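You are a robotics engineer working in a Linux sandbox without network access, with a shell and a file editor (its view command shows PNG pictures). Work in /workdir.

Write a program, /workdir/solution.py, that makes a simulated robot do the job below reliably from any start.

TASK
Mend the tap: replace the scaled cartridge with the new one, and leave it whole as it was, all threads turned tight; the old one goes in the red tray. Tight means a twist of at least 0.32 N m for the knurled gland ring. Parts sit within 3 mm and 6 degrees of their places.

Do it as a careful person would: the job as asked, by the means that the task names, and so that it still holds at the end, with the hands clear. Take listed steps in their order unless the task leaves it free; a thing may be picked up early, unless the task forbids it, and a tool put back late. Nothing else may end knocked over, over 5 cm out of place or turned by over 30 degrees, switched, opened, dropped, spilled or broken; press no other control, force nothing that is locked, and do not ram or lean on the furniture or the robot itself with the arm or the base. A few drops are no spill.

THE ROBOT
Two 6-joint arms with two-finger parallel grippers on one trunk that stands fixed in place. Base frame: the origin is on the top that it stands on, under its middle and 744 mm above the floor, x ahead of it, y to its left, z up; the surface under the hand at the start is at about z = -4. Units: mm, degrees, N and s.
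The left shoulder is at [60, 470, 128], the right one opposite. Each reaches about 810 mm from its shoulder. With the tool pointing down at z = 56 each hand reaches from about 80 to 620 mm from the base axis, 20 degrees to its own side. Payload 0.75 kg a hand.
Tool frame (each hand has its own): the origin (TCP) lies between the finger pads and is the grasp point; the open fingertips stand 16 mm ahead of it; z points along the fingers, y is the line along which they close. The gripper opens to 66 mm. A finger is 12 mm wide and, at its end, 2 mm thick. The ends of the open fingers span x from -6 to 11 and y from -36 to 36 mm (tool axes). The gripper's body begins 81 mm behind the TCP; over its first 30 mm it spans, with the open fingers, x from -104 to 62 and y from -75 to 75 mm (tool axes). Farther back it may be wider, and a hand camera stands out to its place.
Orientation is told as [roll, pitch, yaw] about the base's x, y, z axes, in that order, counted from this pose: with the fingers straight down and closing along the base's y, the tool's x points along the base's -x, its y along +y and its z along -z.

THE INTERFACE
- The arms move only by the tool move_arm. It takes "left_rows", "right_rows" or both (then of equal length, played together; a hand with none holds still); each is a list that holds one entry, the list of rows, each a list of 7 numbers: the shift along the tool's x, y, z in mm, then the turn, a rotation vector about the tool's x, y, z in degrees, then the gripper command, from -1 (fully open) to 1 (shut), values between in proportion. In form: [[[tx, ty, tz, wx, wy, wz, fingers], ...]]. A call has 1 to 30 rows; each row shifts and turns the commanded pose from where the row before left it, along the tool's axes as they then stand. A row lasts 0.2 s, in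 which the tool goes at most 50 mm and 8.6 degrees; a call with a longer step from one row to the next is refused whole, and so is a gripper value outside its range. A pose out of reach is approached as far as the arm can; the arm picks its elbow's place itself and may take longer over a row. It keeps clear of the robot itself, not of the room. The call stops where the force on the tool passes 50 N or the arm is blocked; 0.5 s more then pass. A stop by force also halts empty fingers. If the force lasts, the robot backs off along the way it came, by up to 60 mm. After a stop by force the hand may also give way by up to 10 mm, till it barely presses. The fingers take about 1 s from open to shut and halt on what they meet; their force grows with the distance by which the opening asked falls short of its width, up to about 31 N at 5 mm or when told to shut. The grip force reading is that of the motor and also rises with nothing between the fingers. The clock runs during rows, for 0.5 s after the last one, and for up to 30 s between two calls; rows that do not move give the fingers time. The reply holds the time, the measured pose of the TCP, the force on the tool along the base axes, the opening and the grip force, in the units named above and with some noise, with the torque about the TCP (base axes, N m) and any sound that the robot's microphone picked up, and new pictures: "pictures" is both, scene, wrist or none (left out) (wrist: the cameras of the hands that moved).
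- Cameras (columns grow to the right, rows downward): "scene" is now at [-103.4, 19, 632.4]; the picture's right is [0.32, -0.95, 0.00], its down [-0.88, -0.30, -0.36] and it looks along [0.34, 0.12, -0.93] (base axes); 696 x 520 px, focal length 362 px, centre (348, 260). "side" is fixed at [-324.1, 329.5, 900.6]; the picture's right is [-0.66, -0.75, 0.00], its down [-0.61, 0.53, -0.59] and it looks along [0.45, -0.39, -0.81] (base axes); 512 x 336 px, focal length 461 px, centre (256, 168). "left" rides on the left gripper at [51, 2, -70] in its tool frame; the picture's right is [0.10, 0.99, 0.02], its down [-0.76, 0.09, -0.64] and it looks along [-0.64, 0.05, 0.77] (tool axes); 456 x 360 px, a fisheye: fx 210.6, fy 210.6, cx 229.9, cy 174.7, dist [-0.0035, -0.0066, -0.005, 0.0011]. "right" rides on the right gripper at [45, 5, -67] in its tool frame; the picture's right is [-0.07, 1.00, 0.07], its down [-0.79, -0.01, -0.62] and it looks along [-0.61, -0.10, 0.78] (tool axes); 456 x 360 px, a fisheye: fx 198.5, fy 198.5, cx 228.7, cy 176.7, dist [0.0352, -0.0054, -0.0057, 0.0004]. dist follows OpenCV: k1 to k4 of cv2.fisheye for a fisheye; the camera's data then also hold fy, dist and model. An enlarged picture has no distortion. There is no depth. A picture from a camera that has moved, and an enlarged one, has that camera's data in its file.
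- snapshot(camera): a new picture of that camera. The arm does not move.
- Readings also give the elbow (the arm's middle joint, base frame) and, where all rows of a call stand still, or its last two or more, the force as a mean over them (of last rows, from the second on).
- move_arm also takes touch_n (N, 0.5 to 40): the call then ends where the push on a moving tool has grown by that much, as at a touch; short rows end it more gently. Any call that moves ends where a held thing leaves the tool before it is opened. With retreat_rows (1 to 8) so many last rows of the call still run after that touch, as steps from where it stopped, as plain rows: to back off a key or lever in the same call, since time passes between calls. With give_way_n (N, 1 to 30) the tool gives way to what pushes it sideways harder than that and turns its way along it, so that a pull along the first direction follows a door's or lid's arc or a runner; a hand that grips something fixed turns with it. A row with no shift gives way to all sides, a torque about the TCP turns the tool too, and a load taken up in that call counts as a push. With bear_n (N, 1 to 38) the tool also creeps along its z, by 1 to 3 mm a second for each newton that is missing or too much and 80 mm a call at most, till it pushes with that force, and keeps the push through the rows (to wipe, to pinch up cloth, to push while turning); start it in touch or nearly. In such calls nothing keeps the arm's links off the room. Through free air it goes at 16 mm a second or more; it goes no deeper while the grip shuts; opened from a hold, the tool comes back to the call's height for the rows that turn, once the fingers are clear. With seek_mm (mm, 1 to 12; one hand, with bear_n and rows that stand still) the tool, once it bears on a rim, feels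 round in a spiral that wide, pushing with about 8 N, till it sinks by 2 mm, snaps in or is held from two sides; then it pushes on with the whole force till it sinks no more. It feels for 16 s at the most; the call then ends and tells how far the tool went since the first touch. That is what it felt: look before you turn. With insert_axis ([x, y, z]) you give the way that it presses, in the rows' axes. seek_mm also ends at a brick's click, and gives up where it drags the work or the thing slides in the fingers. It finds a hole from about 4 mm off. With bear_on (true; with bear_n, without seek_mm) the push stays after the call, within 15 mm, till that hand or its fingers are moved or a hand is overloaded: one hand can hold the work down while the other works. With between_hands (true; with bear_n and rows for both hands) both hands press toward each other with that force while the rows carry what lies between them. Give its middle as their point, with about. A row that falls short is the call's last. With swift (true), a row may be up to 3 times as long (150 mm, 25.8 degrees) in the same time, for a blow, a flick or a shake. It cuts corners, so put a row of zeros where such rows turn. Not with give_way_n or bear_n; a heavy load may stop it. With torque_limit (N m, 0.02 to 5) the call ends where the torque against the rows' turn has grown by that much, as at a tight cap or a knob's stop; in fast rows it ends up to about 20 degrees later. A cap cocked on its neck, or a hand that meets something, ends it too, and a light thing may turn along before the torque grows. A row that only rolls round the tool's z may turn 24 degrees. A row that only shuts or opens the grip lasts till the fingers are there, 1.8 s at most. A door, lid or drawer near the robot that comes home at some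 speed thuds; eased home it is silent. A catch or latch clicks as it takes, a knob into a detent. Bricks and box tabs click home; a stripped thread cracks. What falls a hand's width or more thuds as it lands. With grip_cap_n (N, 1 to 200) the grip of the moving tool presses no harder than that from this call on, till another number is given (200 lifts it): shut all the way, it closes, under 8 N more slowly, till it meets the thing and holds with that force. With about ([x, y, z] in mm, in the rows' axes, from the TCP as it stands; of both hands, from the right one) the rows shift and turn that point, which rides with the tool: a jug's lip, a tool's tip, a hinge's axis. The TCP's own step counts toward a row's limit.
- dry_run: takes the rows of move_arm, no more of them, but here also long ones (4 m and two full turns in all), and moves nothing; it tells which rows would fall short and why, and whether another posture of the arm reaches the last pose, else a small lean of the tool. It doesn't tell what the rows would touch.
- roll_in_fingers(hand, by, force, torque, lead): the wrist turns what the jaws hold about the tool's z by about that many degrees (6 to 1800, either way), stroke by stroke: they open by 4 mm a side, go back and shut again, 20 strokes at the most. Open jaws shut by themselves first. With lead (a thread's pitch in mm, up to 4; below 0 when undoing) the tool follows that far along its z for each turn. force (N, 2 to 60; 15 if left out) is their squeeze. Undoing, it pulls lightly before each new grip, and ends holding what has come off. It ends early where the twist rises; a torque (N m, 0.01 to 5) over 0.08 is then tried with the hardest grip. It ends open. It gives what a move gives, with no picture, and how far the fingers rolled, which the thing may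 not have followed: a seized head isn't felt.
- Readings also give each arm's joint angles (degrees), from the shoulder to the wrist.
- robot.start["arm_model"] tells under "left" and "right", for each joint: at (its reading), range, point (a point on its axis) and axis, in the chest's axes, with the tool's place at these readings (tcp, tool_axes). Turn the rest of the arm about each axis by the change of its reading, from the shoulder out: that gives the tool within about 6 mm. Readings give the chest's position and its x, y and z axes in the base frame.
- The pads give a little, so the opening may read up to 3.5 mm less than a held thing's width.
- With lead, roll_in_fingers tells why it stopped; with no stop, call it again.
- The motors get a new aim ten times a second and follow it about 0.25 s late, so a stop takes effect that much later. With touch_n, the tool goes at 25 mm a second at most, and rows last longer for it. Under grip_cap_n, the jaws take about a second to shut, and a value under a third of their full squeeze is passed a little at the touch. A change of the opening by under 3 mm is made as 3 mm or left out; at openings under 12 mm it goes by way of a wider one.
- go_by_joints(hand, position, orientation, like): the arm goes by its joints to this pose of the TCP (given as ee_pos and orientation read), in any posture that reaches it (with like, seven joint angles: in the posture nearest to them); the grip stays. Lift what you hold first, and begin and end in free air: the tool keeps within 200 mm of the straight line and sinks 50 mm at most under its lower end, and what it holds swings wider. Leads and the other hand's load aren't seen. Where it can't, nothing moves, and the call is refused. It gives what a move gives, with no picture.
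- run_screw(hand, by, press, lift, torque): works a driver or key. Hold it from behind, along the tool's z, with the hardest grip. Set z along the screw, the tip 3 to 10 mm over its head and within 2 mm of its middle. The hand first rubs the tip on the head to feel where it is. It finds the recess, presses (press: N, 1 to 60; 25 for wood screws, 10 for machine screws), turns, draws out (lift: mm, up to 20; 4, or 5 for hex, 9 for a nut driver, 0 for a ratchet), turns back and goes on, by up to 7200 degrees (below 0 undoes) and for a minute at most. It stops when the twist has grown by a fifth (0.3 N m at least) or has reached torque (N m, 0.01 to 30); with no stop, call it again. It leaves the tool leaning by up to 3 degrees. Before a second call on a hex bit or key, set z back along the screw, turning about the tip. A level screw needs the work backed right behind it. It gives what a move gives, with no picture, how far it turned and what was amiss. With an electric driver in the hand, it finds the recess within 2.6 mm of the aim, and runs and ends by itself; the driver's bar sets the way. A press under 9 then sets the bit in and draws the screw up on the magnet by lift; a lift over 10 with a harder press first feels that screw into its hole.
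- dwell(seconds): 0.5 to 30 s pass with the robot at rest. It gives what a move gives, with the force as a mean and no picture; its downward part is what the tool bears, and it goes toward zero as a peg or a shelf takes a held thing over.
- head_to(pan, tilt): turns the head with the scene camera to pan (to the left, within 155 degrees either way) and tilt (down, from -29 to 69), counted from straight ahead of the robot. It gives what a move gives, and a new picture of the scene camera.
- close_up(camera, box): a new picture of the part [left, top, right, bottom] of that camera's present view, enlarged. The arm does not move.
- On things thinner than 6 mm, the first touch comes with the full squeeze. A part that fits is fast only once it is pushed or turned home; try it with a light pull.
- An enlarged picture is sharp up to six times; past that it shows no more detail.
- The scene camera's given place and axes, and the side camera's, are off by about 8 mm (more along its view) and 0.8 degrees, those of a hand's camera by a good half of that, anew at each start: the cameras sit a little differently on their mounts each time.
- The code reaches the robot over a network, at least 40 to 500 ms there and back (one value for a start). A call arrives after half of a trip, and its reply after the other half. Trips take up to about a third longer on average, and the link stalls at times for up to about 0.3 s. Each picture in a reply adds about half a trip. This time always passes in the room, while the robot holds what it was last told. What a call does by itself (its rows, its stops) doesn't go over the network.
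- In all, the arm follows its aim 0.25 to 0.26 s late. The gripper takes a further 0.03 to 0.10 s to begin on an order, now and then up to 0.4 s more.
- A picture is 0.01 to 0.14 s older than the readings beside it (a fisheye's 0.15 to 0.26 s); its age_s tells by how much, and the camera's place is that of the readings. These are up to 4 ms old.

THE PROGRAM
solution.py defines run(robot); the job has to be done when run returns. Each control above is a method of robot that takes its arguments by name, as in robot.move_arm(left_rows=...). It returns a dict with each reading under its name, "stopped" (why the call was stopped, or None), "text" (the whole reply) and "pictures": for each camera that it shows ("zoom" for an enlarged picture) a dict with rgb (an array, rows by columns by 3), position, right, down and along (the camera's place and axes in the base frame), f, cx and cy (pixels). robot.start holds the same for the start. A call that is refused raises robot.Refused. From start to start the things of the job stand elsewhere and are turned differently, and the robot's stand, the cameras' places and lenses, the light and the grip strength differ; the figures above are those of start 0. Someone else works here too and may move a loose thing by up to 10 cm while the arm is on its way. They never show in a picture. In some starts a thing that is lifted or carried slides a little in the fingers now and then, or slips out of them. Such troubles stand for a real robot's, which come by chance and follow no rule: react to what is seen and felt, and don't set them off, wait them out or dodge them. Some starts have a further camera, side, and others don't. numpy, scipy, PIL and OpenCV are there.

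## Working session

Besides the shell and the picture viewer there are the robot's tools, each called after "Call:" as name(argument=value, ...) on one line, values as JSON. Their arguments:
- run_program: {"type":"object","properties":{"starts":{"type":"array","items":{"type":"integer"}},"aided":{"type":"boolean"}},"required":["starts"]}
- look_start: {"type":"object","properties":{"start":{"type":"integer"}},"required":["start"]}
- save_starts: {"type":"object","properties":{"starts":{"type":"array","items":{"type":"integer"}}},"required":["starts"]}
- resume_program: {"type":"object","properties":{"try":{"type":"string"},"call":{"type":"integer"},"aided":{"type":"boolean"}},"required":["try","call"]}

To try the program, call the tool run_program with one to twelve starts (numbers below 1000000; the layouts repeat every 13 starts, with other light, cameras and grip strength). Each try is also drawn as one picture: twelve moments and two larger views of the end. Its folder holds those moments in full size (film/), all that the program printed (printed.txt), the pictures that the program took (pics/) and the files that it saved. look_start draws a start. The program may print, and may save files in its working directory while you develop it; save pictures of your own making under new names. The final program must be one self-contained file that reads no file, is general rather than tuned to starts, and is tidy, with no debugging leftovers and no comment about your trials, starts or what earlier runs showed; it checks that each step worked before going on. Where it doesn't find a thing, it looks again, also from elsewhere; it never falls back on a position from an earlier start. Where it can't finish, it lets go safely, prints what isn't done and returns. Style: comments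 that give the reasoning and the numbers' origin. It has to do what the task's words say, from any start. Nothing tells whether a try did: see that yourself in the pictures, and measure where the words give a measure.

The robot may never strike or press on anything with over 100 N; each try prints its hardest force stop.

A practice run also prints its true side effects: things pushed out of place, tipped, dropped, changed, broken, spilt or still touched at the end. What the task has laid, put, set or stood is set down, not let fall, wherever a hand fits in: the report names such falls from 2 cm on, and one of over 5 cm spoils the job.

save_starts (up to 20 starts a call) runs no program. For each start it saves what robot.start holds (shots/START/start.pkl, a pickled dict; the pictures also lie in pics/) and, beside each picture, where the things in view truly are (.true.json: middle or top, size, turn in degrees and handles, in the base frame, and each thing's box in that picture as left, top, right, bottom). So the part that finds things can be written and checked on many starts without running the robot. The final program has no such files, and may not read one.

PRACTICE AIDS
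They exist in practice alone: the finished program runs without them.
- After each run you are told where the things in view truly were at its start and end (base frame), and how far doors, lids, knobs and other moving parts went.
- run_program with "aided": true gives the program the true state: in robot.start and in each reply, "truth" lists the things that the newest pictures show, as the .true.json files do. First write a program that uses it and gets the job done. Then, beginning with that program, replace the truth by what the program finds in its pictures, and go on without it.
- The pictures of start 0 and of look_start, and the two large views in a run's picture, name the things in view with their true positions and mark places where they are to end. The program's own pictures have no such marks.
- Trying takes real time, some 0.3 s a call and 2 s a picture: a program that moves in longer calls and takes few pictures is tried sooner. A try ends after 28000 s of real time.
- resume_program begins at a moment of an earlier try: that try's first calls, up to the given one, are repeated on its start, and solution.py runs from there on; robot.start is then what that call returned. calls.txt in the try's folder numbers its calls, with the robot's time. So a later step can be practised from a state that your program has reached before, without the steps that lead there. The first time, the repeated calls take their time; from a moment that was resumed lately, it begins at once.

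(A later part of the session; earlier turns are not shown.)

Call:
run_program(starts=[144,150,151,152,153,154,155,156,157,158,159,160], aided=true)

```text
start 144: the program ran to its end; ended at 900 s after 666 calls; force stops 0; side effects: none; picture: runs/048_start144/film.png
truly, at the start (base frame, mm): new cartridge middle [67.0, -342.0, 23.0], turned -125.0 degrees; knurled gland ring middle [107.0, -121.0, 89.0], turned -99.0 degrees; blue tap knob middle [107.0, -121.0, 121.0], turned -99.0 degrees; red tray top [142.0, 188.0, -4.0], turned -80.0 degrees; leaflet middle [336.0, -167.0, 132.0], turned -92.0 degrees
truly, at the end (base frame, mm): new cartridge middle [107.0, -121.0, 92.0], turned -129.0 degrees; knurled gland ring middle [107.0, -121.0, 89.0], turned 78.0 degrees; blue tap knob middle [107.0, -121.0, 121.0], turned -86.0 degrees; scaled cartridge middle [138.0, 188.0, 27.0], turned 61.0 degrees; red tray top [142.0, 188.0, -4.0], turned -80.0 degrees; leaflet middle [336.0, -167.0, 132.0], turned -92.0 degrees; red tray middle [142.0, 188.0, 7.0], turned -80.0 degrees
188 undo_ring Trouble: the gland ring does not come free
339 bin_old Trouble: the fingers missed the old cartridge
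The tap is mended.

start 150: the program ran to its end; ended at 714 s after 463 calls; force stops 0; side effects: none; picture: runs/048_start150/film.png
truly, at the start (base frame, mm): new cartridge middle [145.0, -345.0, 28.0], turned -105.0 degrees; knurled gland ring middle [130.0, -104.0, 96.0], turned -88.0 degrees; blue tap knob middle [130.0, -104.0, 129.0], turned -88.0 degrees; scaled cartridge middle [130.0, -104.0, 99.0], turned -88.0 degrees; red tray top [188.0, 110.0, -1.0], turned -100.0 degrees; leaflet middle [363.0, -194.0, 123.0], turned -70.0 degrees
truly, at the end (base frame, mm): new cartridge middle [131.0, -104.0, 99.0], turned -102.0 degrees; knurled gland ring middle [130.0, -104.0, 96.0], turned 17.0 degrees; blue tap knob middle [130.0, -104.0, 129.0], turned -86.0 degrees; scaled cartridge middle [186.0, 107.0, 32.0], turned 65.0 degrees; red tray top [188.0, 110.0, -1.0], turned -100.0 degrees; leaflet middle [363.0, -194.0, 123.0], turned -70.0 degrees; red tray middle [188.0, 110.0, 10.0], turned -100.0 degrees
The tap is mended.

start 151: the program ran to its end; ended at 650 s after 460 calls; force stops 0; side effects: none; picture: runs/048_start151/film.png
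truly, at the start (base frame, mm): new cartridge middle [141.0, -292.0, 24.0], turned -99.0 degrees; knurled gland ring middle [119.0, -126.0, 89.0], turned 15.0 degrees; blue tap knob middle [119.0, -126.0, 119.0], turned -90.0 degrees; red tray top [80.0, 201.0, -3.0], turned -50.0 degrees; leaflet middle [379.0, -126.0, 123.0], turned -105.0 degrees
truly, at the end (base frame, mm): new cartridge middle [118.0, -126.0, 91.0], turned -91.0 degrees; knurled gland ring middle [119.0, -126.0, 88.0], turned 48.0 degrees; blue tap knob middle [119.0, -126.0, 119.0], turned -80.0 degrees; scaled cartridge middle [75.0, 202.0, 28.0], turned 70.0 degrees; red tray top [80.0, 200.0, -3.0], turned -50.0 degrees; leaflet middle [379.0, -126.0, 123.0], turned -105.0 degrees; red tray middle [80.0, 200.0, 9.0], turned -50.0 degrees
The tap is mended.

start 152: the program ran to its end; ended at 761 s after 570 calls; force stops 0; side effects: none; picture: runs/048_start152/film.png
truly, at the start (base frame, mm): new cartridge middle [63.0, -52.0, 26.0], turned -111.0 degrees; knurled gland ring middle [93.0, 119.0, 92.0], turned -154.0 degrees; blue tap knob middle [93.0, 119.0, 122.0], turned -105.0 degrees; red tray top [248.0, 371.0, -1.0], turned -137.0 degrees; red tray middle [248.0, 371.0, 11.0], turned -137.0 degrees
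truly, at the end (base frame, mm): new cartridge middle [93.0, 119.0, 93.0], turned -127.0 degrees; knurled gland ring middle [93.0, 119.0, 90.0], turned -164.0 degrees; blue tap knob middle [93.0, 119.0, 122.0], turned -105.0 degrees; scaled cartridge middle [246.0, 367.0, 30.0], turned -100.0 degrees; red tray top [248.0, 370.0, -1.0], turned -137.0 degrees; red tray middle [248.0, 370.0, 11.0], turned -137.0 degrees; leaflet middle [303.0, -87.0, 122.0], turned -92.0 degrees
The tap is mended.

start 153: the program ran to its end; ended at 648 s after 450 calls; force stops 0; side effects: none; picture: runs/048_start153/film.png
truly, at the start (base frame, mm): new cartridge middle [98.0, -253.0, 26.0], turned -66.0 degrees; knurled gland ring middle [139.0, -104.0, 92.0], turned -123.0 degrees; blue tap knob middle [139.0, -104.0, 122.0], turned -86.0 degrees; red tray top [125.0, 226.0, -1.0], turned -115.0 degrees
truly, at the end (base frame, mm): new cartridge middle [139.0, -104.0, 93.0], turned -70.0 degrees; knurled gland ring middle [139.0, -104.0, 91.0], turned 142.0 degrees; blue tap knob middle [139.0, -104.0, 122.0], turned -85.0 degrees; scaled cartridge middle [122.0, 223.0, 30.0], turned 80.0 degrees; red tray top [125.0, 226.0, -1.0], turned -115.0 degrees; red tray middle [125.0, 226.0, 11.0], turned -115.0 degrees; leaflet middle [437.0, -69.0, 131.0], turned -69.0 degrees
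The tap is mended.

start 154: the program ran to its end; ended at 734 s after 459 calls; force stops 0; side effects: none; picture: runs/048_start154/film.png
truly, at the start (base frame, mm): new cartridge middle [177.0, -262.0, 30.0], turned -100.0 degrees; knurled gland ring middle [139.0, -121.0, 100.0], turned -27.0 degrees; blue tap knob middle [139.0, -121.0, 131.0], turned -88.0 degrees; scaled cartridge middle [139.0, -121.0, 101.0], turned -88.0 degrees; red tray top [58.0, 172.0, 2.0], turned -86.0 degrees; leaflet middle [359.0, -267.0, 131.0], turned -89.0 degrees
truly, at the end (base frame, mm): new cartridge middle [140.0, -122.0, 101.0], turned 65.0 degrees; knurled gland ring middle [139.0, -121.0, 98.0], turned 78.0 degrees; blue tap knob middle [139.0, -121.0, 131.0], turned -87.0 degrees; scaled cartridge middle [49.0, 171.0, 34.0], turned 56.0 degrees; red tray top [58.0, 172.0, 2.0], turned -86.0 degrees; leaflet middle [359.0, -267.0, 131.0], turned -89.0 degrees
The tap is mended.

start 155: the program ran to its end; ended at 831 s after 550 calls; force stops 0; side effects: none; picture: runs/048_start155/film.png
truly, at the start (base frame, mm): new cartridge middle [127.0, -345.0, 32.0], turned -115.0 degrees; knurled gland ring middle [128.0, -122.0, 100.0], turned -2.0 degrees; blue tap knob middle [128.0, -122.0, 132.0], turned -93.0 degrees; red tray top [128.0, 156.0, 3.0], turned -61.0 degrees; leaflet middle [401.0, -256.0, 136.0], turned -109.0 degrees
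truly, at the end (base frame, mm): new cartridge middle [128.0, -122.0, 102.0], turned -96.0 degrees; knurled gland ring middle [128.0, -122.0, 100.0], turned -125.0 degrees; blue tap knob middle [128.0, -122.0, 132.0], turned -90.0 degrees; scaled cartridge middle [125.0, 154.0, 36.0], turned 88.0 degrees; red tray top [128.0, 156.0, 3.0], turned -61.0 degrees; leaflet middle [401.0, -256.0, 136.0], turned -109.0 degrees; red tray middle [128.0, 156.0, 14.0], turned -61.0 degrees
119 undo_ring Trouble: stopped in row 3 (right hand): the held thing left the tool; the commanded pose is now the measured one
151 undo_ring Trouble: stopped in row 6 (right hand): the held thing left the tool; the commanded pose is now the measured one
The tap is mended.

start 156: the program ran to its end; ended at 681 s after 474 calls; force stops 0; side effects: none; picture: runs/048_start156/film.png
truly, at the start (base frame, mm): new cartridge middle [110.0, -192.0, 28.0], turned -107.0 degrees; knurled gland ring middle [111.0, -55.0, 96.0], turned -99.0 degrees; blue tap knob middle [111.0, -55.0, 129.0], turned -99.0 degrees; red tray top [151.0, 264.0, 0.0], turned -98.0 degrees; leaflet middle [316.0, -243.0, 121.0], turned -82.0 degrees; red tray middle [151.0, 264.0, 11.0], turned -98.0 degrees
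truly, at the end (base frame, mm): new cartridge middle [111.0, -55.0, 99.0], turned -42.0 degrees; knurled gland ring middle [111.0, -55.0, 96.0], turned -23.0 degrees; blue tap knob middle [111.0, -55.0, 129.0], turned -101.0 degrees; scaled cartridge middle [150.0, 263.0, 32.0], turned -103.0 degrees; red tray top [151.0, 264.0, 0.0], turned -98.0 degrees; leaflet middle [316.0, -243.0, 121.0], turned -82.0 degrees; red tray middle [151.0, 264.0, 11.0], turned -98.0 degrees
419 push_knob Trouble: the knob is not where it was
The tap is mended.

start 157: the program ran to its end; ended at 883 s after 622 calls; force stops 1, the hardest at 50 N; side effects: none; picture: runs/048_start157/film.png
truly, at the start (base frame, mm): new cartridge middle [67.0, -342.0, 23.0], turned -125.0 degrees; knurled gland ring middle [107.0, -121.0, 89.0], turned -99.0 degrees; blue tap knob middle [107.0, -121.0, 121.0], turned -99.0 degrees; scaled cartridge middle [107.0, -121.0, 92.0], turned -99.0 degrees; red tray top [142.0, 188.0, -4.0], turned -80.0 degrees; leaflet middle [336.0, -167.0, 132.0], turned -92.0 degrees
truly, at the end (base frame, mm): new cartridge middle [107.0, -121.0, 92.0], turned -130.0 degrees; knurled gland ring middle [107.0, -121.0, 89.0], turned 84.0 degrees; blue tap knob middle [107.0, -121.0, 121.0], turned -113.0 degrees; scaled cartridge middle [141.0, 186.0, 27.0], turned 42.0 degrees; red tray top [143.0, 187.0, -4.0], turned -80.0 degrees; leaflet middle [336.0, -167.0, 132.0], turned -92.0 degrees; red tray middle [143.0, 187.0, 7.0], turned -80.0 degrees
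174 bin_old Trouble: the fingers missed the old cartridge
457 screw_ring Trouble: the right arm fell short
The tap is mended.

start 158: the program ran to its end; ended at 704 s after 496 calls; force stops 0; side effects: none; picture: runs/048_start158/film.png
truly, at the start (base frame, mm): new cartridge middle [158.0, -313.0, 22.0], turned -94.0 degrees; knurled gland ring middle [137.0, -90.0, 88.0], turned 109.0 degrees; blue tap knob middle [137.0, -90.0, 119.0], turned -81.0 degrees; scaled cartridge middle [137.0, -90.0, 90.0], turned -81.0 degrees; red tray top [48.0, 228.0, -6.0], turned -111.0 degrees; leaflet middle [358.0, -244.0, 125.0], turned -69.0 degrees
truly, at the end (base frame, mm): new cartridge middle [137.0, -90.0, 90.0], turned -96.0 degrees; knurled gland ring middle [137.0, -90.0, 87.0], turned 136.0 degrees; blue tap knob middle [137.0, -90.0, 119.0], turned -81.0 degrees; scaled cartridge middle [46.0, 227.0, 26.0], turned 92.0 degrees; red tray top [48.0, 228.0, -6.0], turned -111.0 degrees; leaflet middle [358.0, -244.0, 125.0], turned -69.0 degrees; red tray middle [48.0, 228.0, 5.0], turned -111.0 degrees
The tap is mended.

start 159: the program ran to its end; ended at 838 s after 574 calls; force stops 0; side effects: none; picture: runs/048_start159/film.png
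truly, at the start (base frame, mm): new cartridge middle [49.0, -226.0, 31.0], turned -108.0 degrees; knurled gland ring middle [119.0, -40.0, 99.0], turned -63.0 degrees; blue tap knob middle [119.0, -40.0, 130.0], turned -97.0 degrees; red tray top [80.0, 187.0, 4.0], turned -81.0 degrees; leaflet middle [324.0, -73.0, 126.0], turned -104.0 degrees
truly, at the end (base frame, mm): new cartridge middle [119.0, -40.0, 100.0], turned -119.0 degrees; knurled gland ring middle [119.0, -40.0, 98.0], turned -153.0 degrees; blue tap knob middle [119.0, -40.0, 130.0], turned -102.0 degrees; scaled cartridge middle [78.0, 187.0, 35.0], turned 81.0 degrees; red tray top [80.0, 187.0, 4.0], turned -81.0 degrees; leaflet middle [324.0, -73.0, 126.0], turned -104.0 degrees; red tray middle [80.0, 187.0, 15.0], turned -81.0 degrees
143 undo_ring Trouble: stopped in row 6 (right hand): the held thing left the tool; the commanded pose is now the measured one
173 undo_ring Trouble: stopped in row 5 (right hand): the held thing left the tool; the commanded pose is now the measured one
301 bin_old Trouble: stopped in row 5 (left hand): the held thing left the tool; the commanded pose is now the measured one
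The tap is mended.

start 160: the program ran to its end; ended at 657 s after 427 calls; force stops 0; side effects: none; picture: runs/048_start160/film.png
truly, at the start (base frame, mm): new cartridge middle [5.0, -339.0, 23.0], turned -99.0 degrees; knurled gland ring middle [114.0, -108.0, 90.0], turned -91.0 degrees; blue tap knob middle [114.0, -108.0, 122.0], turned -91.0 degrees; scaled cartridge middle [114.0, -108.0, 93.0], turned -91.0 degrees; red tray top [110.0, 204.0, -5.0], turned -86.0 degrees; leaflet middle [342.0, -169.0, 121.0], turned -84.0 degrees
truly, at the end (base frame, mm): new cartridge middle [114.0, -109.0, 93.0], turned -131.0 degrees; knurled gland ring middle [114.0, -108.0, 90.0], turned -68.0 degrees; blue tap knob middle [114.0, -108.0, 122.0], turned -100.0 degrees; scaled cartridge middle [107.0, 200.0, 27.0], turned 67.0 degrees; red tray top [110.0, 204.0, -5.0], turned -86.0 degrees; leaflet middle [342.0, -169.0, 121.0], turned -84.0 degrees; red tray middle [110.0, 204.0, 6.0], turned -86.0 degrees
The tap is mended.
```

```bash
cd /workdir && wc -l src/*.py && cat src/70_job.py
```

```text
   97 src/10_base.py
  165 src/20_picture.py
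  105 src/30_tapfit.py
  124 src/35_parts.py
  219 src/40_arm.py
  134 src/50_survey.py
  440 src/60_hands.py
  237 src/70_job.py
 1521 total
# ---------------------------------------------------------------- the job

STROKE = 150.0  # the wrist rolls from this angle to its negative; its ends are at 175
THREAD = 7.5  # how far the ring rises till it is off its thread
TIGHT = 0.55  # N m as read: the 0.32 asked for, the wrist's friction of up to 0.1 and a margin
TRIES = 8  # for each step


class Job(Hands):
    """The steps. Each can begin anew from whatever a failed try has left."""

    def look_round(self):
        survey = self.survey
        for arm in self.arms.values():
            self.rest(arm)
            arm.by_joints(arm.command, arm.motors)
        survey.find_tap()
        near = self.nearest_arm(survey.tap[:3, 3])
        # Views as distance short of the tap, height, roll and lean.
        for arm, views in ((self.other_arm(near), [(60, 220, 0, -20), (110, 200, 70, 0)]),
                           (near, [(0, 230, 60, 0), (0, 185, -70, 0), (0, 180, 60, 0)])):
            self.use(arm)
            heading = bearing(survey.tap[:3, 3] - arm.shoulder)
            tap_seen, fingers_seen = False, survey.sight_fingers(arm, 0.95)
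            for back, height, roll, lean in views:
                place = survey.on_tap(UP * height) - circle(back, 0, [heading])[0]
                posture = arm.posture_for(tool_down(place, heading - roll, lean))
                if posture is not None and arm.can_run(arm.route(posture)):
                    arm.swing(posture)
                    fingers_seen = fingers_seen or survey.sight_fingers(arm, 0.9)
                    tap_seen |= survey.sight(arm.side, with_knob=True, rough=True)
            # Against something dark a part of the fingers' outline is lost; at a pinch that will do.
            if not (tap_seen and (fingers_seen or survey.sight_fingers(arm, 0.7))):
                raise Trouble(f"the {arm.side} hand's camera does not make out the tap and the fingers")
        self.knob, self.ring, self.old, self.new = parts_at(survey.scale)
        for part in (self.knob, self.ring, self.old):
            part.frame = pose(self.seat(part))

    def is_off(self, part):
        """Whether a part stands somewhere off the tap."""
        left_in_tap = part.frame is not None and self.at_tap(part.frame)
        return not left_in_tap and self.find(part)

    def take_off(self, part, release):
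        spots = self.free_spots([self.nearest_arm(self.seat(part))], 400)
        if not self.held:
            if self.is_off(part):
                return
            release()
        self.set_down(spots)

    def pull_knob(self):
        self.take_off(self.knob, lambda: self.lift_off(self.grasp_in_tap(self.knob), 18))

    def undo_ring(self):
        self.take_off(self.ring, self.unscrew)

    def on_axis(self, height):
        """The tool as it is rolled, on the tap's axis, with the held part `height` over its seat."""
        tool = self.arm.tool
        return pose([*self.survey.tap[:2, 3], tool[2, 3] + height - self.height()], tool[:3, :3])

    def regrip_ring(self, roll):
        self.see_held()
        self.ring.frame[:3, 3] = self.seat(self.ring) + UP * max(self.height(), 0)
        self.let_go()
        self.arm.roll_to(roll, 22)
        grip = grip_on(self.ring, 0)
        self.arm.settle(self.ring.frame @ inverse(grip), GRASP)
        self.close_on(self.ring, grip)

    def unscrew(self):
        """Turns the ring till a light pull lifts it; that takes about four turns."""
        self.grasp_in_tap(self.ring, [STROKE])
        arm = self.arm
        for _ in range(10):
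            arm.roll_to(STROKE - 20, 5)
            arm.roll_to(-STROKE, 20)
            if self.height() > THREAD / 2:
                tool = arm.tool
                if arm.push(raised(tool, 6), 8, 2) < 3:
                    return self.lift_off(self.on_axis(0), 27)
                arm.line(tool, load=0)
            self.regrip_ring(STROKE)
        raise Trouble("the gland ring does not come free")

    def draw_old(self):
        """Works the old cartridge up till its seal is free, 22 mm over its seat.

        The seal may hold as hard as the pads do, so a plain pull could slip
        off. Rocked, it walks out under a light pull; but the pads walk up its
        neck too, and then go down for a new grip while the seal holds it.
        """
        seated = self.grasp_in_tap(self.old)
        arm, old = self.arm, self.old
        gripped_at, lead, rocked = self.height(), 6, False
        for _ in range(40):
            before = self.height()
            if before > 26:
                return self.lift_off(raised(seated, arm.tool[2, 3] - seated[2, 3] - before), 38)
            if rocked and gripped_at + 7 < before < 18:
                gripped_at = self.press_flange(3)
                old.frame[2, 3] = self.seat(old)[2] + gripped_at
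                self.close_on(old, self.grip)
                continue
            arm.line(raised(seated, arm.tool[2, 3] - seated[2, 3] + lead), 2, load=0)
            if self.height() < before + 2:
                arm.rock(old.frame[:3, 0] * 9)
                rocked = True
            if self.height() < before + 2:
                lead = min(lead + 2, 14)
        raise Trouble("the old cartridge does not come loose")

    def bin_old(self):
        spot, filled = self.see_tray()
        if not filled:
            if not (self.held or self.is_off(self.old)):
                self.draw_old()
            self.fetch(self.old, self.nearest_arm(spot))
            self.set_down([spot], RED)
            self.check_tray()

    def check_tray(self):
        if not self.see_tray()[1]:
            raise Trouble("the old cartridge is not in the tray")

    def bring(self, part, height, leans=LEANS, rolls=ROLLS):
        """Gets a part onto the tap's axis, held; gives the tool's pose for the part at its seat."""
        if not (self.held or self.is_off(part)):
            return self.grasp_in_tap(part, rolls)
        self.stand_up(part)
        self.fetch(part, self.nearest_arm(self.seat(part)), leans)
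        return self.offer(height, rolls)

    def insert_new(self):
        """Pushes the new cartridge home, no harder than its seal needs.

        The pads may slide down its neck, so the fingertips feel for the last of the way.
        """
        seated = self.bring(self.new, 34)
        self.feel_in(seated, 19, 3)  # its body meets the rim 25 mm over the seat, its seal at 22
        if self.height() > 2 and self.arm.push(raised(seated, 2), 70, 2.5) > 18:
            raise Trouble("the new cartridge sticks at the rim")
        if self.press_flange(70) > 1.5:
            raise Trouble("the new cartridge does not go home")
        self.arm.fingers(self.new.width + PLAY)
        self.rise()

    def tighten(self):
        """Turns on in small steps; whether the twist then reaches its mark."""
        twists = [0.0]
        while len(twists) < 25 and twists[-1] < TIGHT:
            self.arm.send([self.arm.command @ pose(axes=turn(UP * 3))])
            twists.append(self.arm.torque[2])
        # Pads that slip short of the mark have still done enough if they keep up 0.44 N m.
        return twists[-1] >= TIGHT or np.median(twists[-9:]) > 0.44

    def screw_ring(self):
        self.bring(self.ring, 30, [0], [-STROKE])
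        for _ in range(12):
            if self.height() > THREAD - 2:  # a light push helps the thread to catch
                self.arm.push(self.on_axis(2), 6)
            self.arm.roll_to(STROKE, 10, torque_limit=0.2)
            stiff = self.arm.stopped or self.arm.torque[2] > 0.25
            self.regrip_ring(-STROKE)
            if stiff and self.tighten():
                break
        else:
            raise Trouble("the gland ring does not come tight")
        self.see_held()
        height = self.height()
        self.let_go()
        self.rise()
        if height > 2.5:
            self.unscrew()
            raise Trouble("the gland ring binds short of its seat")

    def push_knob(self):
        """Slides the knob onto the stem and presses on its top, since the pads would slip, till it snaps."""
        seated = self.bring(self.knob, 19)
        arm, knob = self.arm, self.knob
        self.feel_in(seated, 0, 7)
        self.let_go()
        top = self.tips_at(knob, knob.seat + knob.height)
        arm.line(raised(top, 16), 8)
        if "snap" not in arm.last_sound:
            arm.fingers(8)
            arm.settle(raised(top, 7), [2, 2, 3])
            arm.push(raised(top, -5), 60, 2.5)
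        self.rise()
        if "snap" not in arm.last_sound:
            raise Trouble("the knob does not snap home")

    def recover(self):
        """Gets the working hand up and clear. A part that is well into the tap is left there."""
        part = self.held
        if part and not self.still_held():
            part.frame = None
            self.let_go()
        elif part and self.at_tap(self.arm.tool) and self.height() < 10:
            self.let_go()
        self.rise()

    def withdraw(self):
        if self.held:
            self.set_down(self.free_spots([self.arm], 400))
        self.rest(self.arm)


STEPS = [("find the tap", Job.look_round),
         ("take the knob off", Job.pull_knob),
         ("take the gland ring off", Job.undo_ring),
         ("put the old cartridge in the red tray", Job.bin_old),
         ("fit the new cartridge", Job.insert_new),
         ("screw the gland ring tight", Job.screw_ring),
         ("press the knob on", Job.push_knob),
         ("leave the old cartridge in the red tray", Job.check_tray)]


def succeeds(robot, job, step):
    for _ in range(TRIES):
        try:
            step(job)
            return True
        except (Trouble, robot.Refused) as trouble:
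            print("Trouble:", trouble)
            with contextlib.suppress(Trouble, robot.Refused):
                job.recover()
    return False


def run(robot):
    job = Job(robot)
    undone = list(itertools.dropwhile(lambda step: succeeds(robot, job, step[1]), STEPS))
    if not succeeds(robot, job, Job.withdraw):
        undone.append(("get the hands clear", None))
    print("Not done: " + "; ".join(name for name, _ in undone) if undone else "The tap is mended.")
```

```bash
cd /workdir && cat src/60_hands.py; cat build.sh show.sh zf.sh steps.sh
```

```text
# ---------------------------------------------------------------- seeing and handling parts

TRAVEL = 185.0  # the TCP's height over the table at which whatever it holds clears the tap
ROLLS = sorted(range(-160, 161, 10), key=abs)  # of the wrist, in order of preference
LEANS = (0, 10, -10, 20, -20, 30)
# The undersides of the gripper's body and of its camera, and the wrist.
BODY = np.vstack([grid(np.linspace(-104, 62, 12), np.linspace(-75, 75, 11), [-81]),
                  grid([35, 57, 80], [-25, 0, 25], [-55]), grid([-45, 45], [-45, 45], [-250])])
PLAY = 22.0  # by how much the fingers are wider than a part as they come down round it
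GRASP = [0.9, 1.8, 1.3]  # how far the tool may be off as the fingers shut; they centre it along y
FITS = 0.45  # of a model's edges, 0.55 to 0.95 fit the part itself, and up to 0.33 other things
# How far a fit may shift and turn a part, in its own axes.
STANDING = [3, 3, 0.5, 0.2, 0.2, 0.01]
LYING = [0.5, 3, 3, 6, 0.2, 0.01]
IN_TAP = [0.1, 0.1, 1, 0.1, 0.1, 0.01]
SLID = [0.3, 0.2, 1, 0.01, 0.01, 0.01]
TILTED = [0.3, 0.2, 1, 0.3, 1, 0.01]


def grip_on(part, lean, yaw=0):
    """The pose in the tool's frame of the ground under a part that is taken as planned.

    The pads' middle lies 2.5 mm off the wrist's axis. The ring has to be on
    that axis to be turned. The tips go 11 mm past a lying cartridge's stem,
    which is 18 mm over the table.
    """
    aside = 0 if "ring" in part.name else 2.5
    past = 11 if part.lies else PAD
    return pose([aside, 0, TIP - past]) @ inverse(tool_down((part.attitude @ part.pivot)[:3, 3], yaw, lean))


class Hands:
    """Both arms, of which one works at a time while the other rests."""

    def __init__(self, robot):
        self.arms = {side: Arm(robot, side) for side in ("left", "right")}
        self.survey = Survey(robot, self.arms)
        self.arm = self.arms["right"]
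        self.held = self.grip = None  # the part in the working hand, and its pose there

    # Places

    def seat(self, part):
        return self.survey.tap[:3, 3] + UP * part.seat

    def height(self):
        """How far the held part is over its seat."""
        return (self.arm.tool @ self.grip)[2, 3] - self.seat(self.held)[2]

    def at_tap(self, frame):
        return length(frame[:2, 3] - self.survey.tap[:2, 3]) < 20

    def on_block(self, place):
        x, y, _ = self.survey.from_tap(pose(place))[:3, 3]
        return BLOCK_X[0] < x < BLOCK_X[1] and BLOCK_Y[0] < y < BLOCK_Y[1]

    def nearest_arm(self, place):
        return min(self.arms.values(), key=lambda arm: length(place - arm.shoulder))

    def other_arm(self, arm):
        return self.arms["left" if arm.side == "right" else "right"]

    # Seeing

    def hand_in(self, picture, with_load=False):
        """The mask of the working hand's fingers in a picture of its own camera."""
        solids = finger_solids(self.arm.width)
        if with_load:
            solids += [carry(self.grip, solid) for solid in self.held.solids()]
        mask = picture.covered([carry(self.arm.tool, solid) for solid in solids])
        return cv2.dilate(mask, np.ones((13, 13), np.uint8))

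    def fit(self, part, guesses, shifts, camera=None):
        """Looks at a part; gives its true pose and the share of its edges that fit.

        Each guess is a frame, which may be off by one of `shifts`, and the freedom to refine it.
        """
        reach = part.radius + 4
        box = grid([-reach, reach], [-reach, reach], [-4, part.height + 4])
        room = [carry(frame, box) + shift for frame, _ in guesses for shift in grid(*zip(shifts.min(0), shifts.max(0)))]
        picture = self.survey.close_up(camera or self.arm.side, np.vstack(room))
        hidden = self.hand_in(picture) * (camera != "scene")

        def edges(seen):
            points, tangents = part.edges(picture, part.pivot @ seen, hidden)
            points = points - part.pivot[:3, 3]
            on_tap = carry(inverse(self.survey.tap) @ picture.frame @ inverse(seen), points) / self.survey.scale
            free = (length(on_tap[:, :2]) > RIM[0]) | (on_tap[:, 2] > RIM[1] + 6)  # the thread's edges mislead
            return points[free], tangents[free]

        fits = []
        for frame, freedom in guesses:
            seen = inverse(frame @ part.pivot) @ picture.frame
            seen = shift_onto(picture, picture.rgb, edges(seen), seen, shifts @ frame[:3, :3], 4)
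            seen, _, share = fit_edges(picture, picture.rgb, edges, seen, freedom, (10, 7, 5))
            if part.is_twin(picture, picture.covered(part.solids(), part.pivot @ seen) > hidden):
                share = 0.0
            fits.append((picture.frame @ inverse(part.pivot @ seen), share))
            if share > 0.75:
                break
        # The first guess is the likeliest, and clutter can favour a wrong one by 0.15.
        return max(fits, key=lambda fit: fit[1] + 0.15 * (fit is fits[0]))

    def see_loose(self, part, slack, camera=None, frames=None):
        """Finds a part on the table or the block, up to `slack` mm from its frame or from one of `frames`."""
        steps, frames = np.linspace(-slack, slack, 31), frames or [part.frame]
        guesses = [(frame, STANDING if frame[2, 2] > 0.5 else LYING) for frame in frames]
        seen, share = self.fit(part, guesses, grid(steps, steps, [0]), camera)
        if share < FITS:
            raise Trouble(f"{part.name} is not where it was")
        # Its height and tilt are known better than they are seen.
        part.frame = max(frames, key=lambda frame: frame[:3, 2] @ seen[:3, 2])
        if part.lies:
            part.frame = pose(axes=turn(UP * (bearing(seen[:3, 2]) - bearing(part.frame[:3, 2])))) @ part.frame
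        part.frame = pose(((seen - part.frame) @ part.pivot)[:3, 3] * [1, 1, 0]) @ part.frame

    def see_in_tap(self, part):
        """How far a part is over its seat, or None if it is not made out there."""
        steps = np.arange(-1, 1.1, 0.5)
        frame, share = self.fit(part, [(pose(self.seat(part)), IN_TAP)], grid(steps, steps, np.arange(-1, 24)))
        return max(frame[2, 3] - self.seat(part)[2], 0) if share > FITS else None

    def still_held(self):
        """The pads give, so that the opening reads about 1 mm less than the part's width."""
        return abs(self.arm.width + 1 - self.held.width) < 3

    def see_held(self):
        """Finds how the held part sits in the fingers, since it may have slid."""
        if not self.still_held():
            raise Trouble(f"{self.held.name} has left the fingers")
        frame = self.arm.tool @ self.grip
        guesses = [(frame, SLID)] + [(self.held.tilted(frame, tilt), TILTED) for tilt in sorted(range(-16, 17, 4), key=abs)]
        shifts = grid(np.arange(-5, 5.1, 0.5), [0], np.arange(-4, 14, 0.5)) @ self.arm.tool[:3, :3].T
        frame, share = self.fit(self.held, guesses, shifts)
        if share > 0.5:
            self.grip = inverse(self.arm.tool) @ frame

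    def table_view(self, lookout=None):
        """A picture of the table: from the head with both arms out of the way, or from a hand."""
        if lookout is None:
            self.rest(self.arm)
            return self.survey.close_up("scene", grid([-120, 340], [-430, 430], [self.survey.table]))
        self.use(lookout)
        side = np.sign(lookout.shoulder[1])
        lookout.swing(lookout.posture_for(tool_down([110, side * 180, 260], -side * 80, 10)))
        return self.survey.close_up(lookout.side, grid([-80, 300], [-side * 40, side * 400], [self.survey.table]))

    def find(self, part):
        """Whether a part stands on the table or the block. Looks first where it was left."""
        last = self.survey.tap if part.frame is None else part.frame
        block, middle_height = BLOCK_TOP * self.survey.scale, min(part.height - 3, 20)
        for lookout in (None, self.arm, self.other_arm(self.arm)):
            picture = self.table_view(lookout)
            places = [last[:3, 3]]
            _, _, stats, middles = cv2.connectedComponentsWithStats(part.patches(picture))
            for middle, area in zip(middles[1:], stats[1:, cv2.CC_STAT_AREA]):
                high, low = (picture.on_level(middle, self.survey.table + z + middle_height) for z in (block, 0))
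                place = (high if self.on_block(high) else low) - UP * middle_height
                radius = np.sqrt(area / np.pi) * carry(inverse(picture.frame), place)[2] / picture.f
                if 0.25 < radius / part.radius < 1.8 and place[0] < 340 and abs(place[1]) < 420:
                    places.append(place)
            places = [place for place in places if not self.at_tap(pose(place))]
            for place in sorted(places, key=lambda place: length(place - last[:3, 3]))[:6]:
                with contextlib.suppress(Trouble):
                    self.see_loose(part, 15, lookout.side if lookout else "scene", part.rests_at(place))
                    return True
        part.frame = None
        return False

    def free_spots(self, arms, reach):
        """Places on the bare table within `reach` of these arms' shoulders, the roomiest first."""
        picture = self.table_view()
        xs, ys = np.arange(-120, 320, 2), np.arange(-400, 400, 2)
        cells = grid(xs, ys, [self.survey.table])
        pixels = picture.pixels(cells).reshape(len(xs), len(ys), 2)
        # Soft shadows stay under this steepness; the edges of things pass it.
        steepness = ndimage.gaussian_gradient_magnitude(np.log(sample(picture.rgb, pixels).mean(2) + 0.05), 1)
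        bare = (steepness < 0.035) & (sample(picture.grey().astype(np.uint8), pixels) > 0) & picture.shows(pixels)
        room = 2 * ndimage.distance_transform_edt(np.pad(bare, 1))[1:-1, 1:-1].ravel()
        from_tap = length(cells - self.survey.tap[:3, 3])
        from_shoulders = np.array([length((cells - arm.shoulder)[:, :2]) for arm in arms])
        ahead = np.maximum(cells[:, 0] - self.survey.tap[0, 3], 0)  # toward the leaflet
        scores = np.minimum(room, 65) - 0.03 * from_tap - 0.25 * ahead
        scores[(room < 42) | (from_tap < 125) | (from_shoulders.min(0) < 190) | (from_shoulders.max(0) > reach)] = 0
        spots = []
        while scores.max() > 0 and len(spots) < 6:
            spots.append(cells[scores.argmax()])
            scores[length(cells - spots[-1]) < 30] = 0
        return spots

    def see_tray(self):
        """The middle of the red tray's floor, and whether something is in the tray."""
        self.rest(self.arm)
        for pan in (0, 40, -40):
            picture = self.survey.overview(pan)
            red = picture.coloured(RED)
            outlines, _ = cv2.findContours(red.astype(np.uint8), cv2.RETR_EXTERNAL, cv2.CHAIN_APPROX_SIMPLE)
            hulls = [cv2.convexHull(outline) for outline in outlines if cv2.contourArea(outline) > 1200]
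            if hulls:
                break
        else:
            raise Trouble("the red tray is nowhere to be seen")
        tray = cv2.fillConvexPoly(np.zeros(red.shape, np.uint8), max(hulls, key=cv2.contourArea), 1)
        # Its walls are 30 mm high and its floor 4 mm thick; a cartridge covers 200 pixels or more.
        middle = picture.on_level(np.argwhere(tray)[:, ::-1], self.survey.table + 18).mean(0)
        filled = (ndimage.binary_erosion(tray, iterations=3) & (picture.saturation < 0.35)).sum() > 60
        if pan:
            self.survey.overview(0)
        return np.array([*middle[:2], self.survey.table + 4]), filled

    def check_ground(self, place, colour):
        """Makes sure that the ground under the held part is as it was when the hand set out."""
        disc = place + np.vstack([circle(radius, 0, np.arange(0, 360, 5)) for radius in (0, 12, 24, 36)])
        picture = self.survey.close_up(self.arm.side, place + circle(60, 0))
        pixels = picture.pixels(disc)
        free = picture.shows(pixels) & (sample(self.hand_in(picture, True), pixels) == 0)
        ground = picture.coloured(colour) if colour else picture.grey()
        if (free & (sample(ground.astype(np.uint8), pixels) == 0)).sum() > 0.12 * len(disc):
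            raise Trouble(f"the place for {self.held.name} has changed")

    # Moving

    def use(self, arm):
        if arm is not self.arm:
            self.rest(self.arm)
        self.arm = arm

    def rise(self):
        way = self.survey.table + TRAVEL - self.arm.tool[2, 3]
        if way > 12:
            self.arm.line(raised(self.arm.tool, way), 12)

    def rest(self, arm):
        """Parks an arm high and ahead of its shoulder, where it hides nothing."""
        side = np.sign(arm.shoulder[1])
        goal = tool_down([276, side * 391, 330], -side * 20)
        if length(goal[:3, 3] - arm.tool[:3, 3]) > 30:
            self.rise()
            arm.swing(arm.posture_for(goal))

    def clears_tap(self, tool, part):
        """Whether the hand, open for a part, keeps 5 mm or more off the pillar and the spout."""
        top = (RIM if part.lies else KNOB_EDGE)[1] + 5  # the tap is empty while a cartridge lies about
        pieces = [(BODY, 38)]
        if not self.at_tap(tool):
            fingers = [np.linspace(*ends, 20) for solid in finger_solids(min(part.width + PLAY, OPENING))
                       for ends in itertools.combinations(solid, 2)]
            pieces.append((np.vstack(fingers), 27))
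        for points, radius in pieces:
            x, y, z = carry(inverse(self.survey.tap) @ tool, points).T / self.survey.scale
            if (((np.hypot(x, y) < radius) & (z < top)) | ((abs(x - 50) < 54) & (abs(y) < 16) & (z < 93))).any():
                return False
        return True

    def overreach(self, tool):
        """By how many centimetres the hand reaches beyond the block, where the leaflet may stand, leaning back."""
        x, _, z = carry(tool, BODY).T
        return max(((x - 0.4 * (z - self.survey.table)).max() - self.survey.tap[0, 3] - BLOCK_Y[1]) // 10, 1)

    def way_over(self, part, places, grips, rolls=ROLLS):
        """The first place and grip with which the working hand can have a part at rest, or None.

        Gives the frame of the ground under the part, the grip and the posture at travelling height.
        """
        arm = self.arm
        for place, grip in ((place, grip) for place in places for grip in grips):
            frames = [pose(place, turn(UP * (bearing(place - arm.shoulder) - roll))) for roll in rolls]
            for frame in sorted(frames, key=lambda frame: self.overreach(frame @ inverse(grip))):
                tool = frame @ inverse(grip)
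                if self.clears_tap(tool, part):
                    way = self.survey.table + TRAVEL - tool[2, 3]
                    postures = [arm.posture_for(raised(tool, way * share)) for share in (1, 0.5, -0.05)]
                    if all(p is not None for p in postures) and arm.can_run(arm.route(postures[0]) + postures[1:]):
                        return frame, grip, postures[0]
        return None

    def holds_on(self, part, leans):
        """The place, grips and rolls with which a loose part might be taken."""
        ground = part.frame @ inverse(part.attitude)
        if not part.lies:
            return [ground[:3, 3]], [grip_on(part, lean) for lean in leans], ROLLS
        # It is round, so the hand may also lean sideways, and face either way along it.
        sideways = [part.toppled @ pose(axes=turn(UP * angle)) @ inverse(part.toppled) for angle in (0, 15, -15)]
        grips = [grip_on(part, *way) @ side for side in sideways for lean in leans for way in ((lean, 180), (-lean, 0))]
        grips.sort(key=lambda grip: self.overreach(ground @ inverse(grip)))
        return [ground[:3, 3]], grips, [bearing(ground[:3, 3] - self.arm.shoulder) - bearing(ground[:3, 0])]

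    def can_take(self, arm, part, leans):
        self.use(arm)
        return self.way_over(part, *self.holds_on(part, leans)) is not None

    def go_over(self, part, places, grips, rolls=ROLLS):
        way = self.way_over(part, places, grips, rolls)
        if way is None:
            raise Trouble(f"the {self.arm.side} hand finds no way for {part.name}")
        frame, grip, posture = way
        self.arm.swing(posture)
        return frame, grip

    # Handling

    def close_on(self, part, grip):
        self.arm.fingers(0)
        off = carry(inverse(self.arm.tool @ grip), part.frame[:3, 3])
        self.held, self.grip = part, grip @ pose(off * [1, 0, 1])
        if not self.still_held():
            raise Trouble(f"the fingers missed {part.name}")

    def let_go(self, gap=14):
        """Takes the strain off the arm, lest it spring, and opens the fingers."""
        part, self.held = self.held, None
        self.arm.line(self.arm.tool, load=0)
        self.arm.fingers(max(part.width, self.arm.width) + gap)

    def grasp_in_tap(self, part, rolls=ROLLS):
        """Takes hold of a part in the tap; gives the tool's pose for the part at its seat."""
        self.use(self.nearest_arm(self.seat(part)))
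        self.arm.fingers(OPENING)
        frame, grip = self.go_over(part, [self.seat(part)], [grip_on(part, 0)], rolls)
        self.survey.sight(self.arm.side)
        frame[:3, 3] = self.seat(part)
        part.frame = raised(frame, self.see_in_tap(part) or 0)
        self.arm.come_down(part.frame @ inverse(grip), GRASP)
        self.close_on(part, grip)
        return frame @ inverse(self.grip)

    def tips_at(self, part, height):
        """The upright tool's pose over a part in the tap, with the fingertips that high over the table."""
        return pose(self.survey.tap[:3, 3] + UP * (height - part.hold), part.frame[:3, :3]) @ inverse(grip_on(part, 0))

    def press_flange(self, most):
        """Eases the grip on a cartridge and presses on its flange; gives how far that is over its seat."""
        goal = self.tips_at(self.held, FLANGE * self.survey.scale + 1)  # the tips touch 1 mm ahead of their outline
        self.let_go(3)
        height = self.arm.push(goal, most, 2.5)
        self.arm.line(self.arm.tool, load=0)
        return height

    def feel_in(self, seated, height, slack):
        """Lowers the held part lightly to `height` over its seat; wiggles it if it stops over `slack` short."""
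        for way in (None, *seated[:3, :2].T):
            if way is not None:
                self.arm.rock(way * 6)
            if self.height() < height or self.arm.push(raised(seated, height), 6) < slack:
                return
        if self.height() > height + 7:
            raise Trouble(f"{self.held.name} does not find its way in")

    def lift_off(self, seated, height):
        """Draws the held part straight up till it is `height` over its seat, and then clear."""
        if self.height() < height and self.arm.push(raised(seated, height), 30, 2.5) > 3:
            raise Trouble(f"{self.held.name} does not come off")
        self.rise()
        self.see_held()

    def pick_up(self, part, leans):
        """Takes a loose part, looking at it anew on the way down."""
        arm = self.arm
        arm.fingers(part.width + PLAY)
        part.frame, grip = (frame @ part.attitude for frame in self.go_over(part, *self.holds_on(part, leans)))
        for height, slack in ((80 - part.hold * (not part.lies), 12), (32, 5)):
            arm.line(raised(part.frame @ inverse(grip), height), 15)
            self.see_loose(part, slack)
        if part.lies:
            arm.fingers(part.width + 8)  # then they are no wider than its flange
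        arm.come_down(part.frame @ inverse(grip), GRASP)
        self.see_loose(part, 4)
        self.close_on(part, grip)
        arm.line(raised(arm.tool, 12), 4)
        self.see_held()
        self.rise()

    def set_down(self, places, colour=None, rolls=ROLLS):
        """Stands the held part at the first of these places that the hand can get to; held across, it is laid."""
        arm, part = self.arm, self.held
        attitude = part.toppled if self.grip[2, 2] > -0.5 else np.eye(4)
        ground, grip = self.go_over(part, places, [self.grip @ inverse(attitude)], rolls)
        if not self.on_block(ground[:3, 3]):
            self.check_ground(ground[:3, 3], colour)
        arm.line(raised(ground @ inverse(grip), 20), 15)
        self.see_held()
        goal = ground @ attitude @ inverse(self.grip)
        arm.line(raised(goal, 5), 5)
        if arm.push(raised(goal, -7 - part.hold), 5) < 0.5:
            raise Trouble(f"there is nothing under {part.name}")
        part.frame = ground @ attitude
        self.let_go()
        self.rise()

    def stand_up(self, part):
        """Stands up a cartridge if it has toppled.

        The hand takes it leaning 32 degrees one way and sets it down leaning
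        50 the other way, from behind, where there is nothing; thus its body
        stays 30 mm over the table both times. Where there is no room to lean
        the cartridge is first laid elsewhere.
        """
        for _ in range(3):
            if not part.lies:
                return
            if not self.held:
                near, leans = self.nearest_arm(part.frame[:3, 3]), (32, 0, 20, -20)
                self.use(near if self.can_take(near, part, leans) else self.other_arm(near))
                self.pick_up(part, leans)
            from_behind = -np.sign(self.arm.shoulder[1]) * np.array([90, 70, 110])
            self.set_down(self.free_spots([self.arm], 400), rolls=from_behind)
        raise Trouble(f"{part.name} has toppled")

    def meeting_places(self):
        """Where both hands reach: that is little more than the middle line, where the block usually is."""
        for side in (-38, 38):
            spots = self.survey.on_tap(grid(range(60, 101, 10), [side], [BLOCK_TOP]))
            yield from sorted(spots[abs(spots[:, 1]) < 70], key=lambda spot: abs(spot[1]))
        yield from self.free_spots(self.arms.values(), 530)

    def fetch(self, part, arm, leans=LEANS):
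        """Gets a loose or held part into that hand; the other one passes it on if need be."""
        if not self.held:
            if not self.can_take(arm, part, leans):
                self.stand_up(part)
                self.use(self.other_arm(arm))
            self.pick_up(part, leans)
        if self.arm is not arm:
            self.set_down(self.meeting_places())
            self.use(arm)
            self.pick_up(part, leans)

    def offer(self, height, rolls=ROLLS):
        """Brings the held part onto the tap's axis, `height` over its seat; gives the tool's pose at the seat."""
        frame, _ = self.go_over(self.held, [self.seat(self.held)], [self.grip], rolls)
        self.survey.sight(self.arm.side)
        self.see_held()
        frame[:3, 3] = self.seat(self.held)
        self.held.frame, over = frame, raised(frame, height * self.survey.scale)
        self.arm.line(raised(over @ inverse(self.grip), 7), 8)
        self.see_held()
        self.arm.settle(over @ inverse(self.grip), [0.6, 0.6, 2])
        return frame @ inverse(self.grip)


#!/bin/bash
# build.sh -> final solution;  build.sh dev [x.py [RUN CALL]] -> with logging (an experiment's run, a resumed state)
cd /workdir
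: > tmp/state.py
if [ -n "$3" ]; then python3 -c "
import pickle,base64
L=pickle.load(open('$3/log.pkl','rb'));print('BASE=${5:-$4}');print('STATE=',base64.b64encode(L[$4]['state']));print('STEP=',repr(L[$4].get('step')))" > tmp/state.py; fi
if [ -z "$1" ]; then cat src/*.py > solution.py; else cat src/*.py $2 tmp/state.py dev.py > solution.py; fi
python3 -c "import ast;ast.parse(open('solution.py').read())"; cat src/*.py > core.py
#!/bin/bash
# show.sh RUN FROM TO : compact log lines between two call numbers
awk -F'[][]' -v a=$2 -v b=$3 '$2>=a && $2<=b' runs/$1*/out.txt | tr -s ' ' | sed 's/\[ /[/g; s/ t [0-9.]* / /' | cut -c1-${4:-170}
#!/bin/bash
# zf.sh RUN FROM TO : height/force pairs
./show.sh $1 $2 $3 260 | awk '/\] [rl] \[/{gsub(/[][]/,""); printf "%s/%d ", $5, $12; if(NF>17){for(i=18;i<=NF&&i<30;i++)printf "%s ",$i}; next}/TRUTH|fit /{next}{printf "\n%s\n", substr($0,1,135)}'; echo
#!/bin/bash
# steps.sh RUN STEP : call range of a step
grep "=====" runs/$1*/out.txt | tr -d '[]' | awk -v s=$2 '$3==s && !a {a=$1} a && $3!=s && !b {b=$1} END{print a, b?b:9999}'
```

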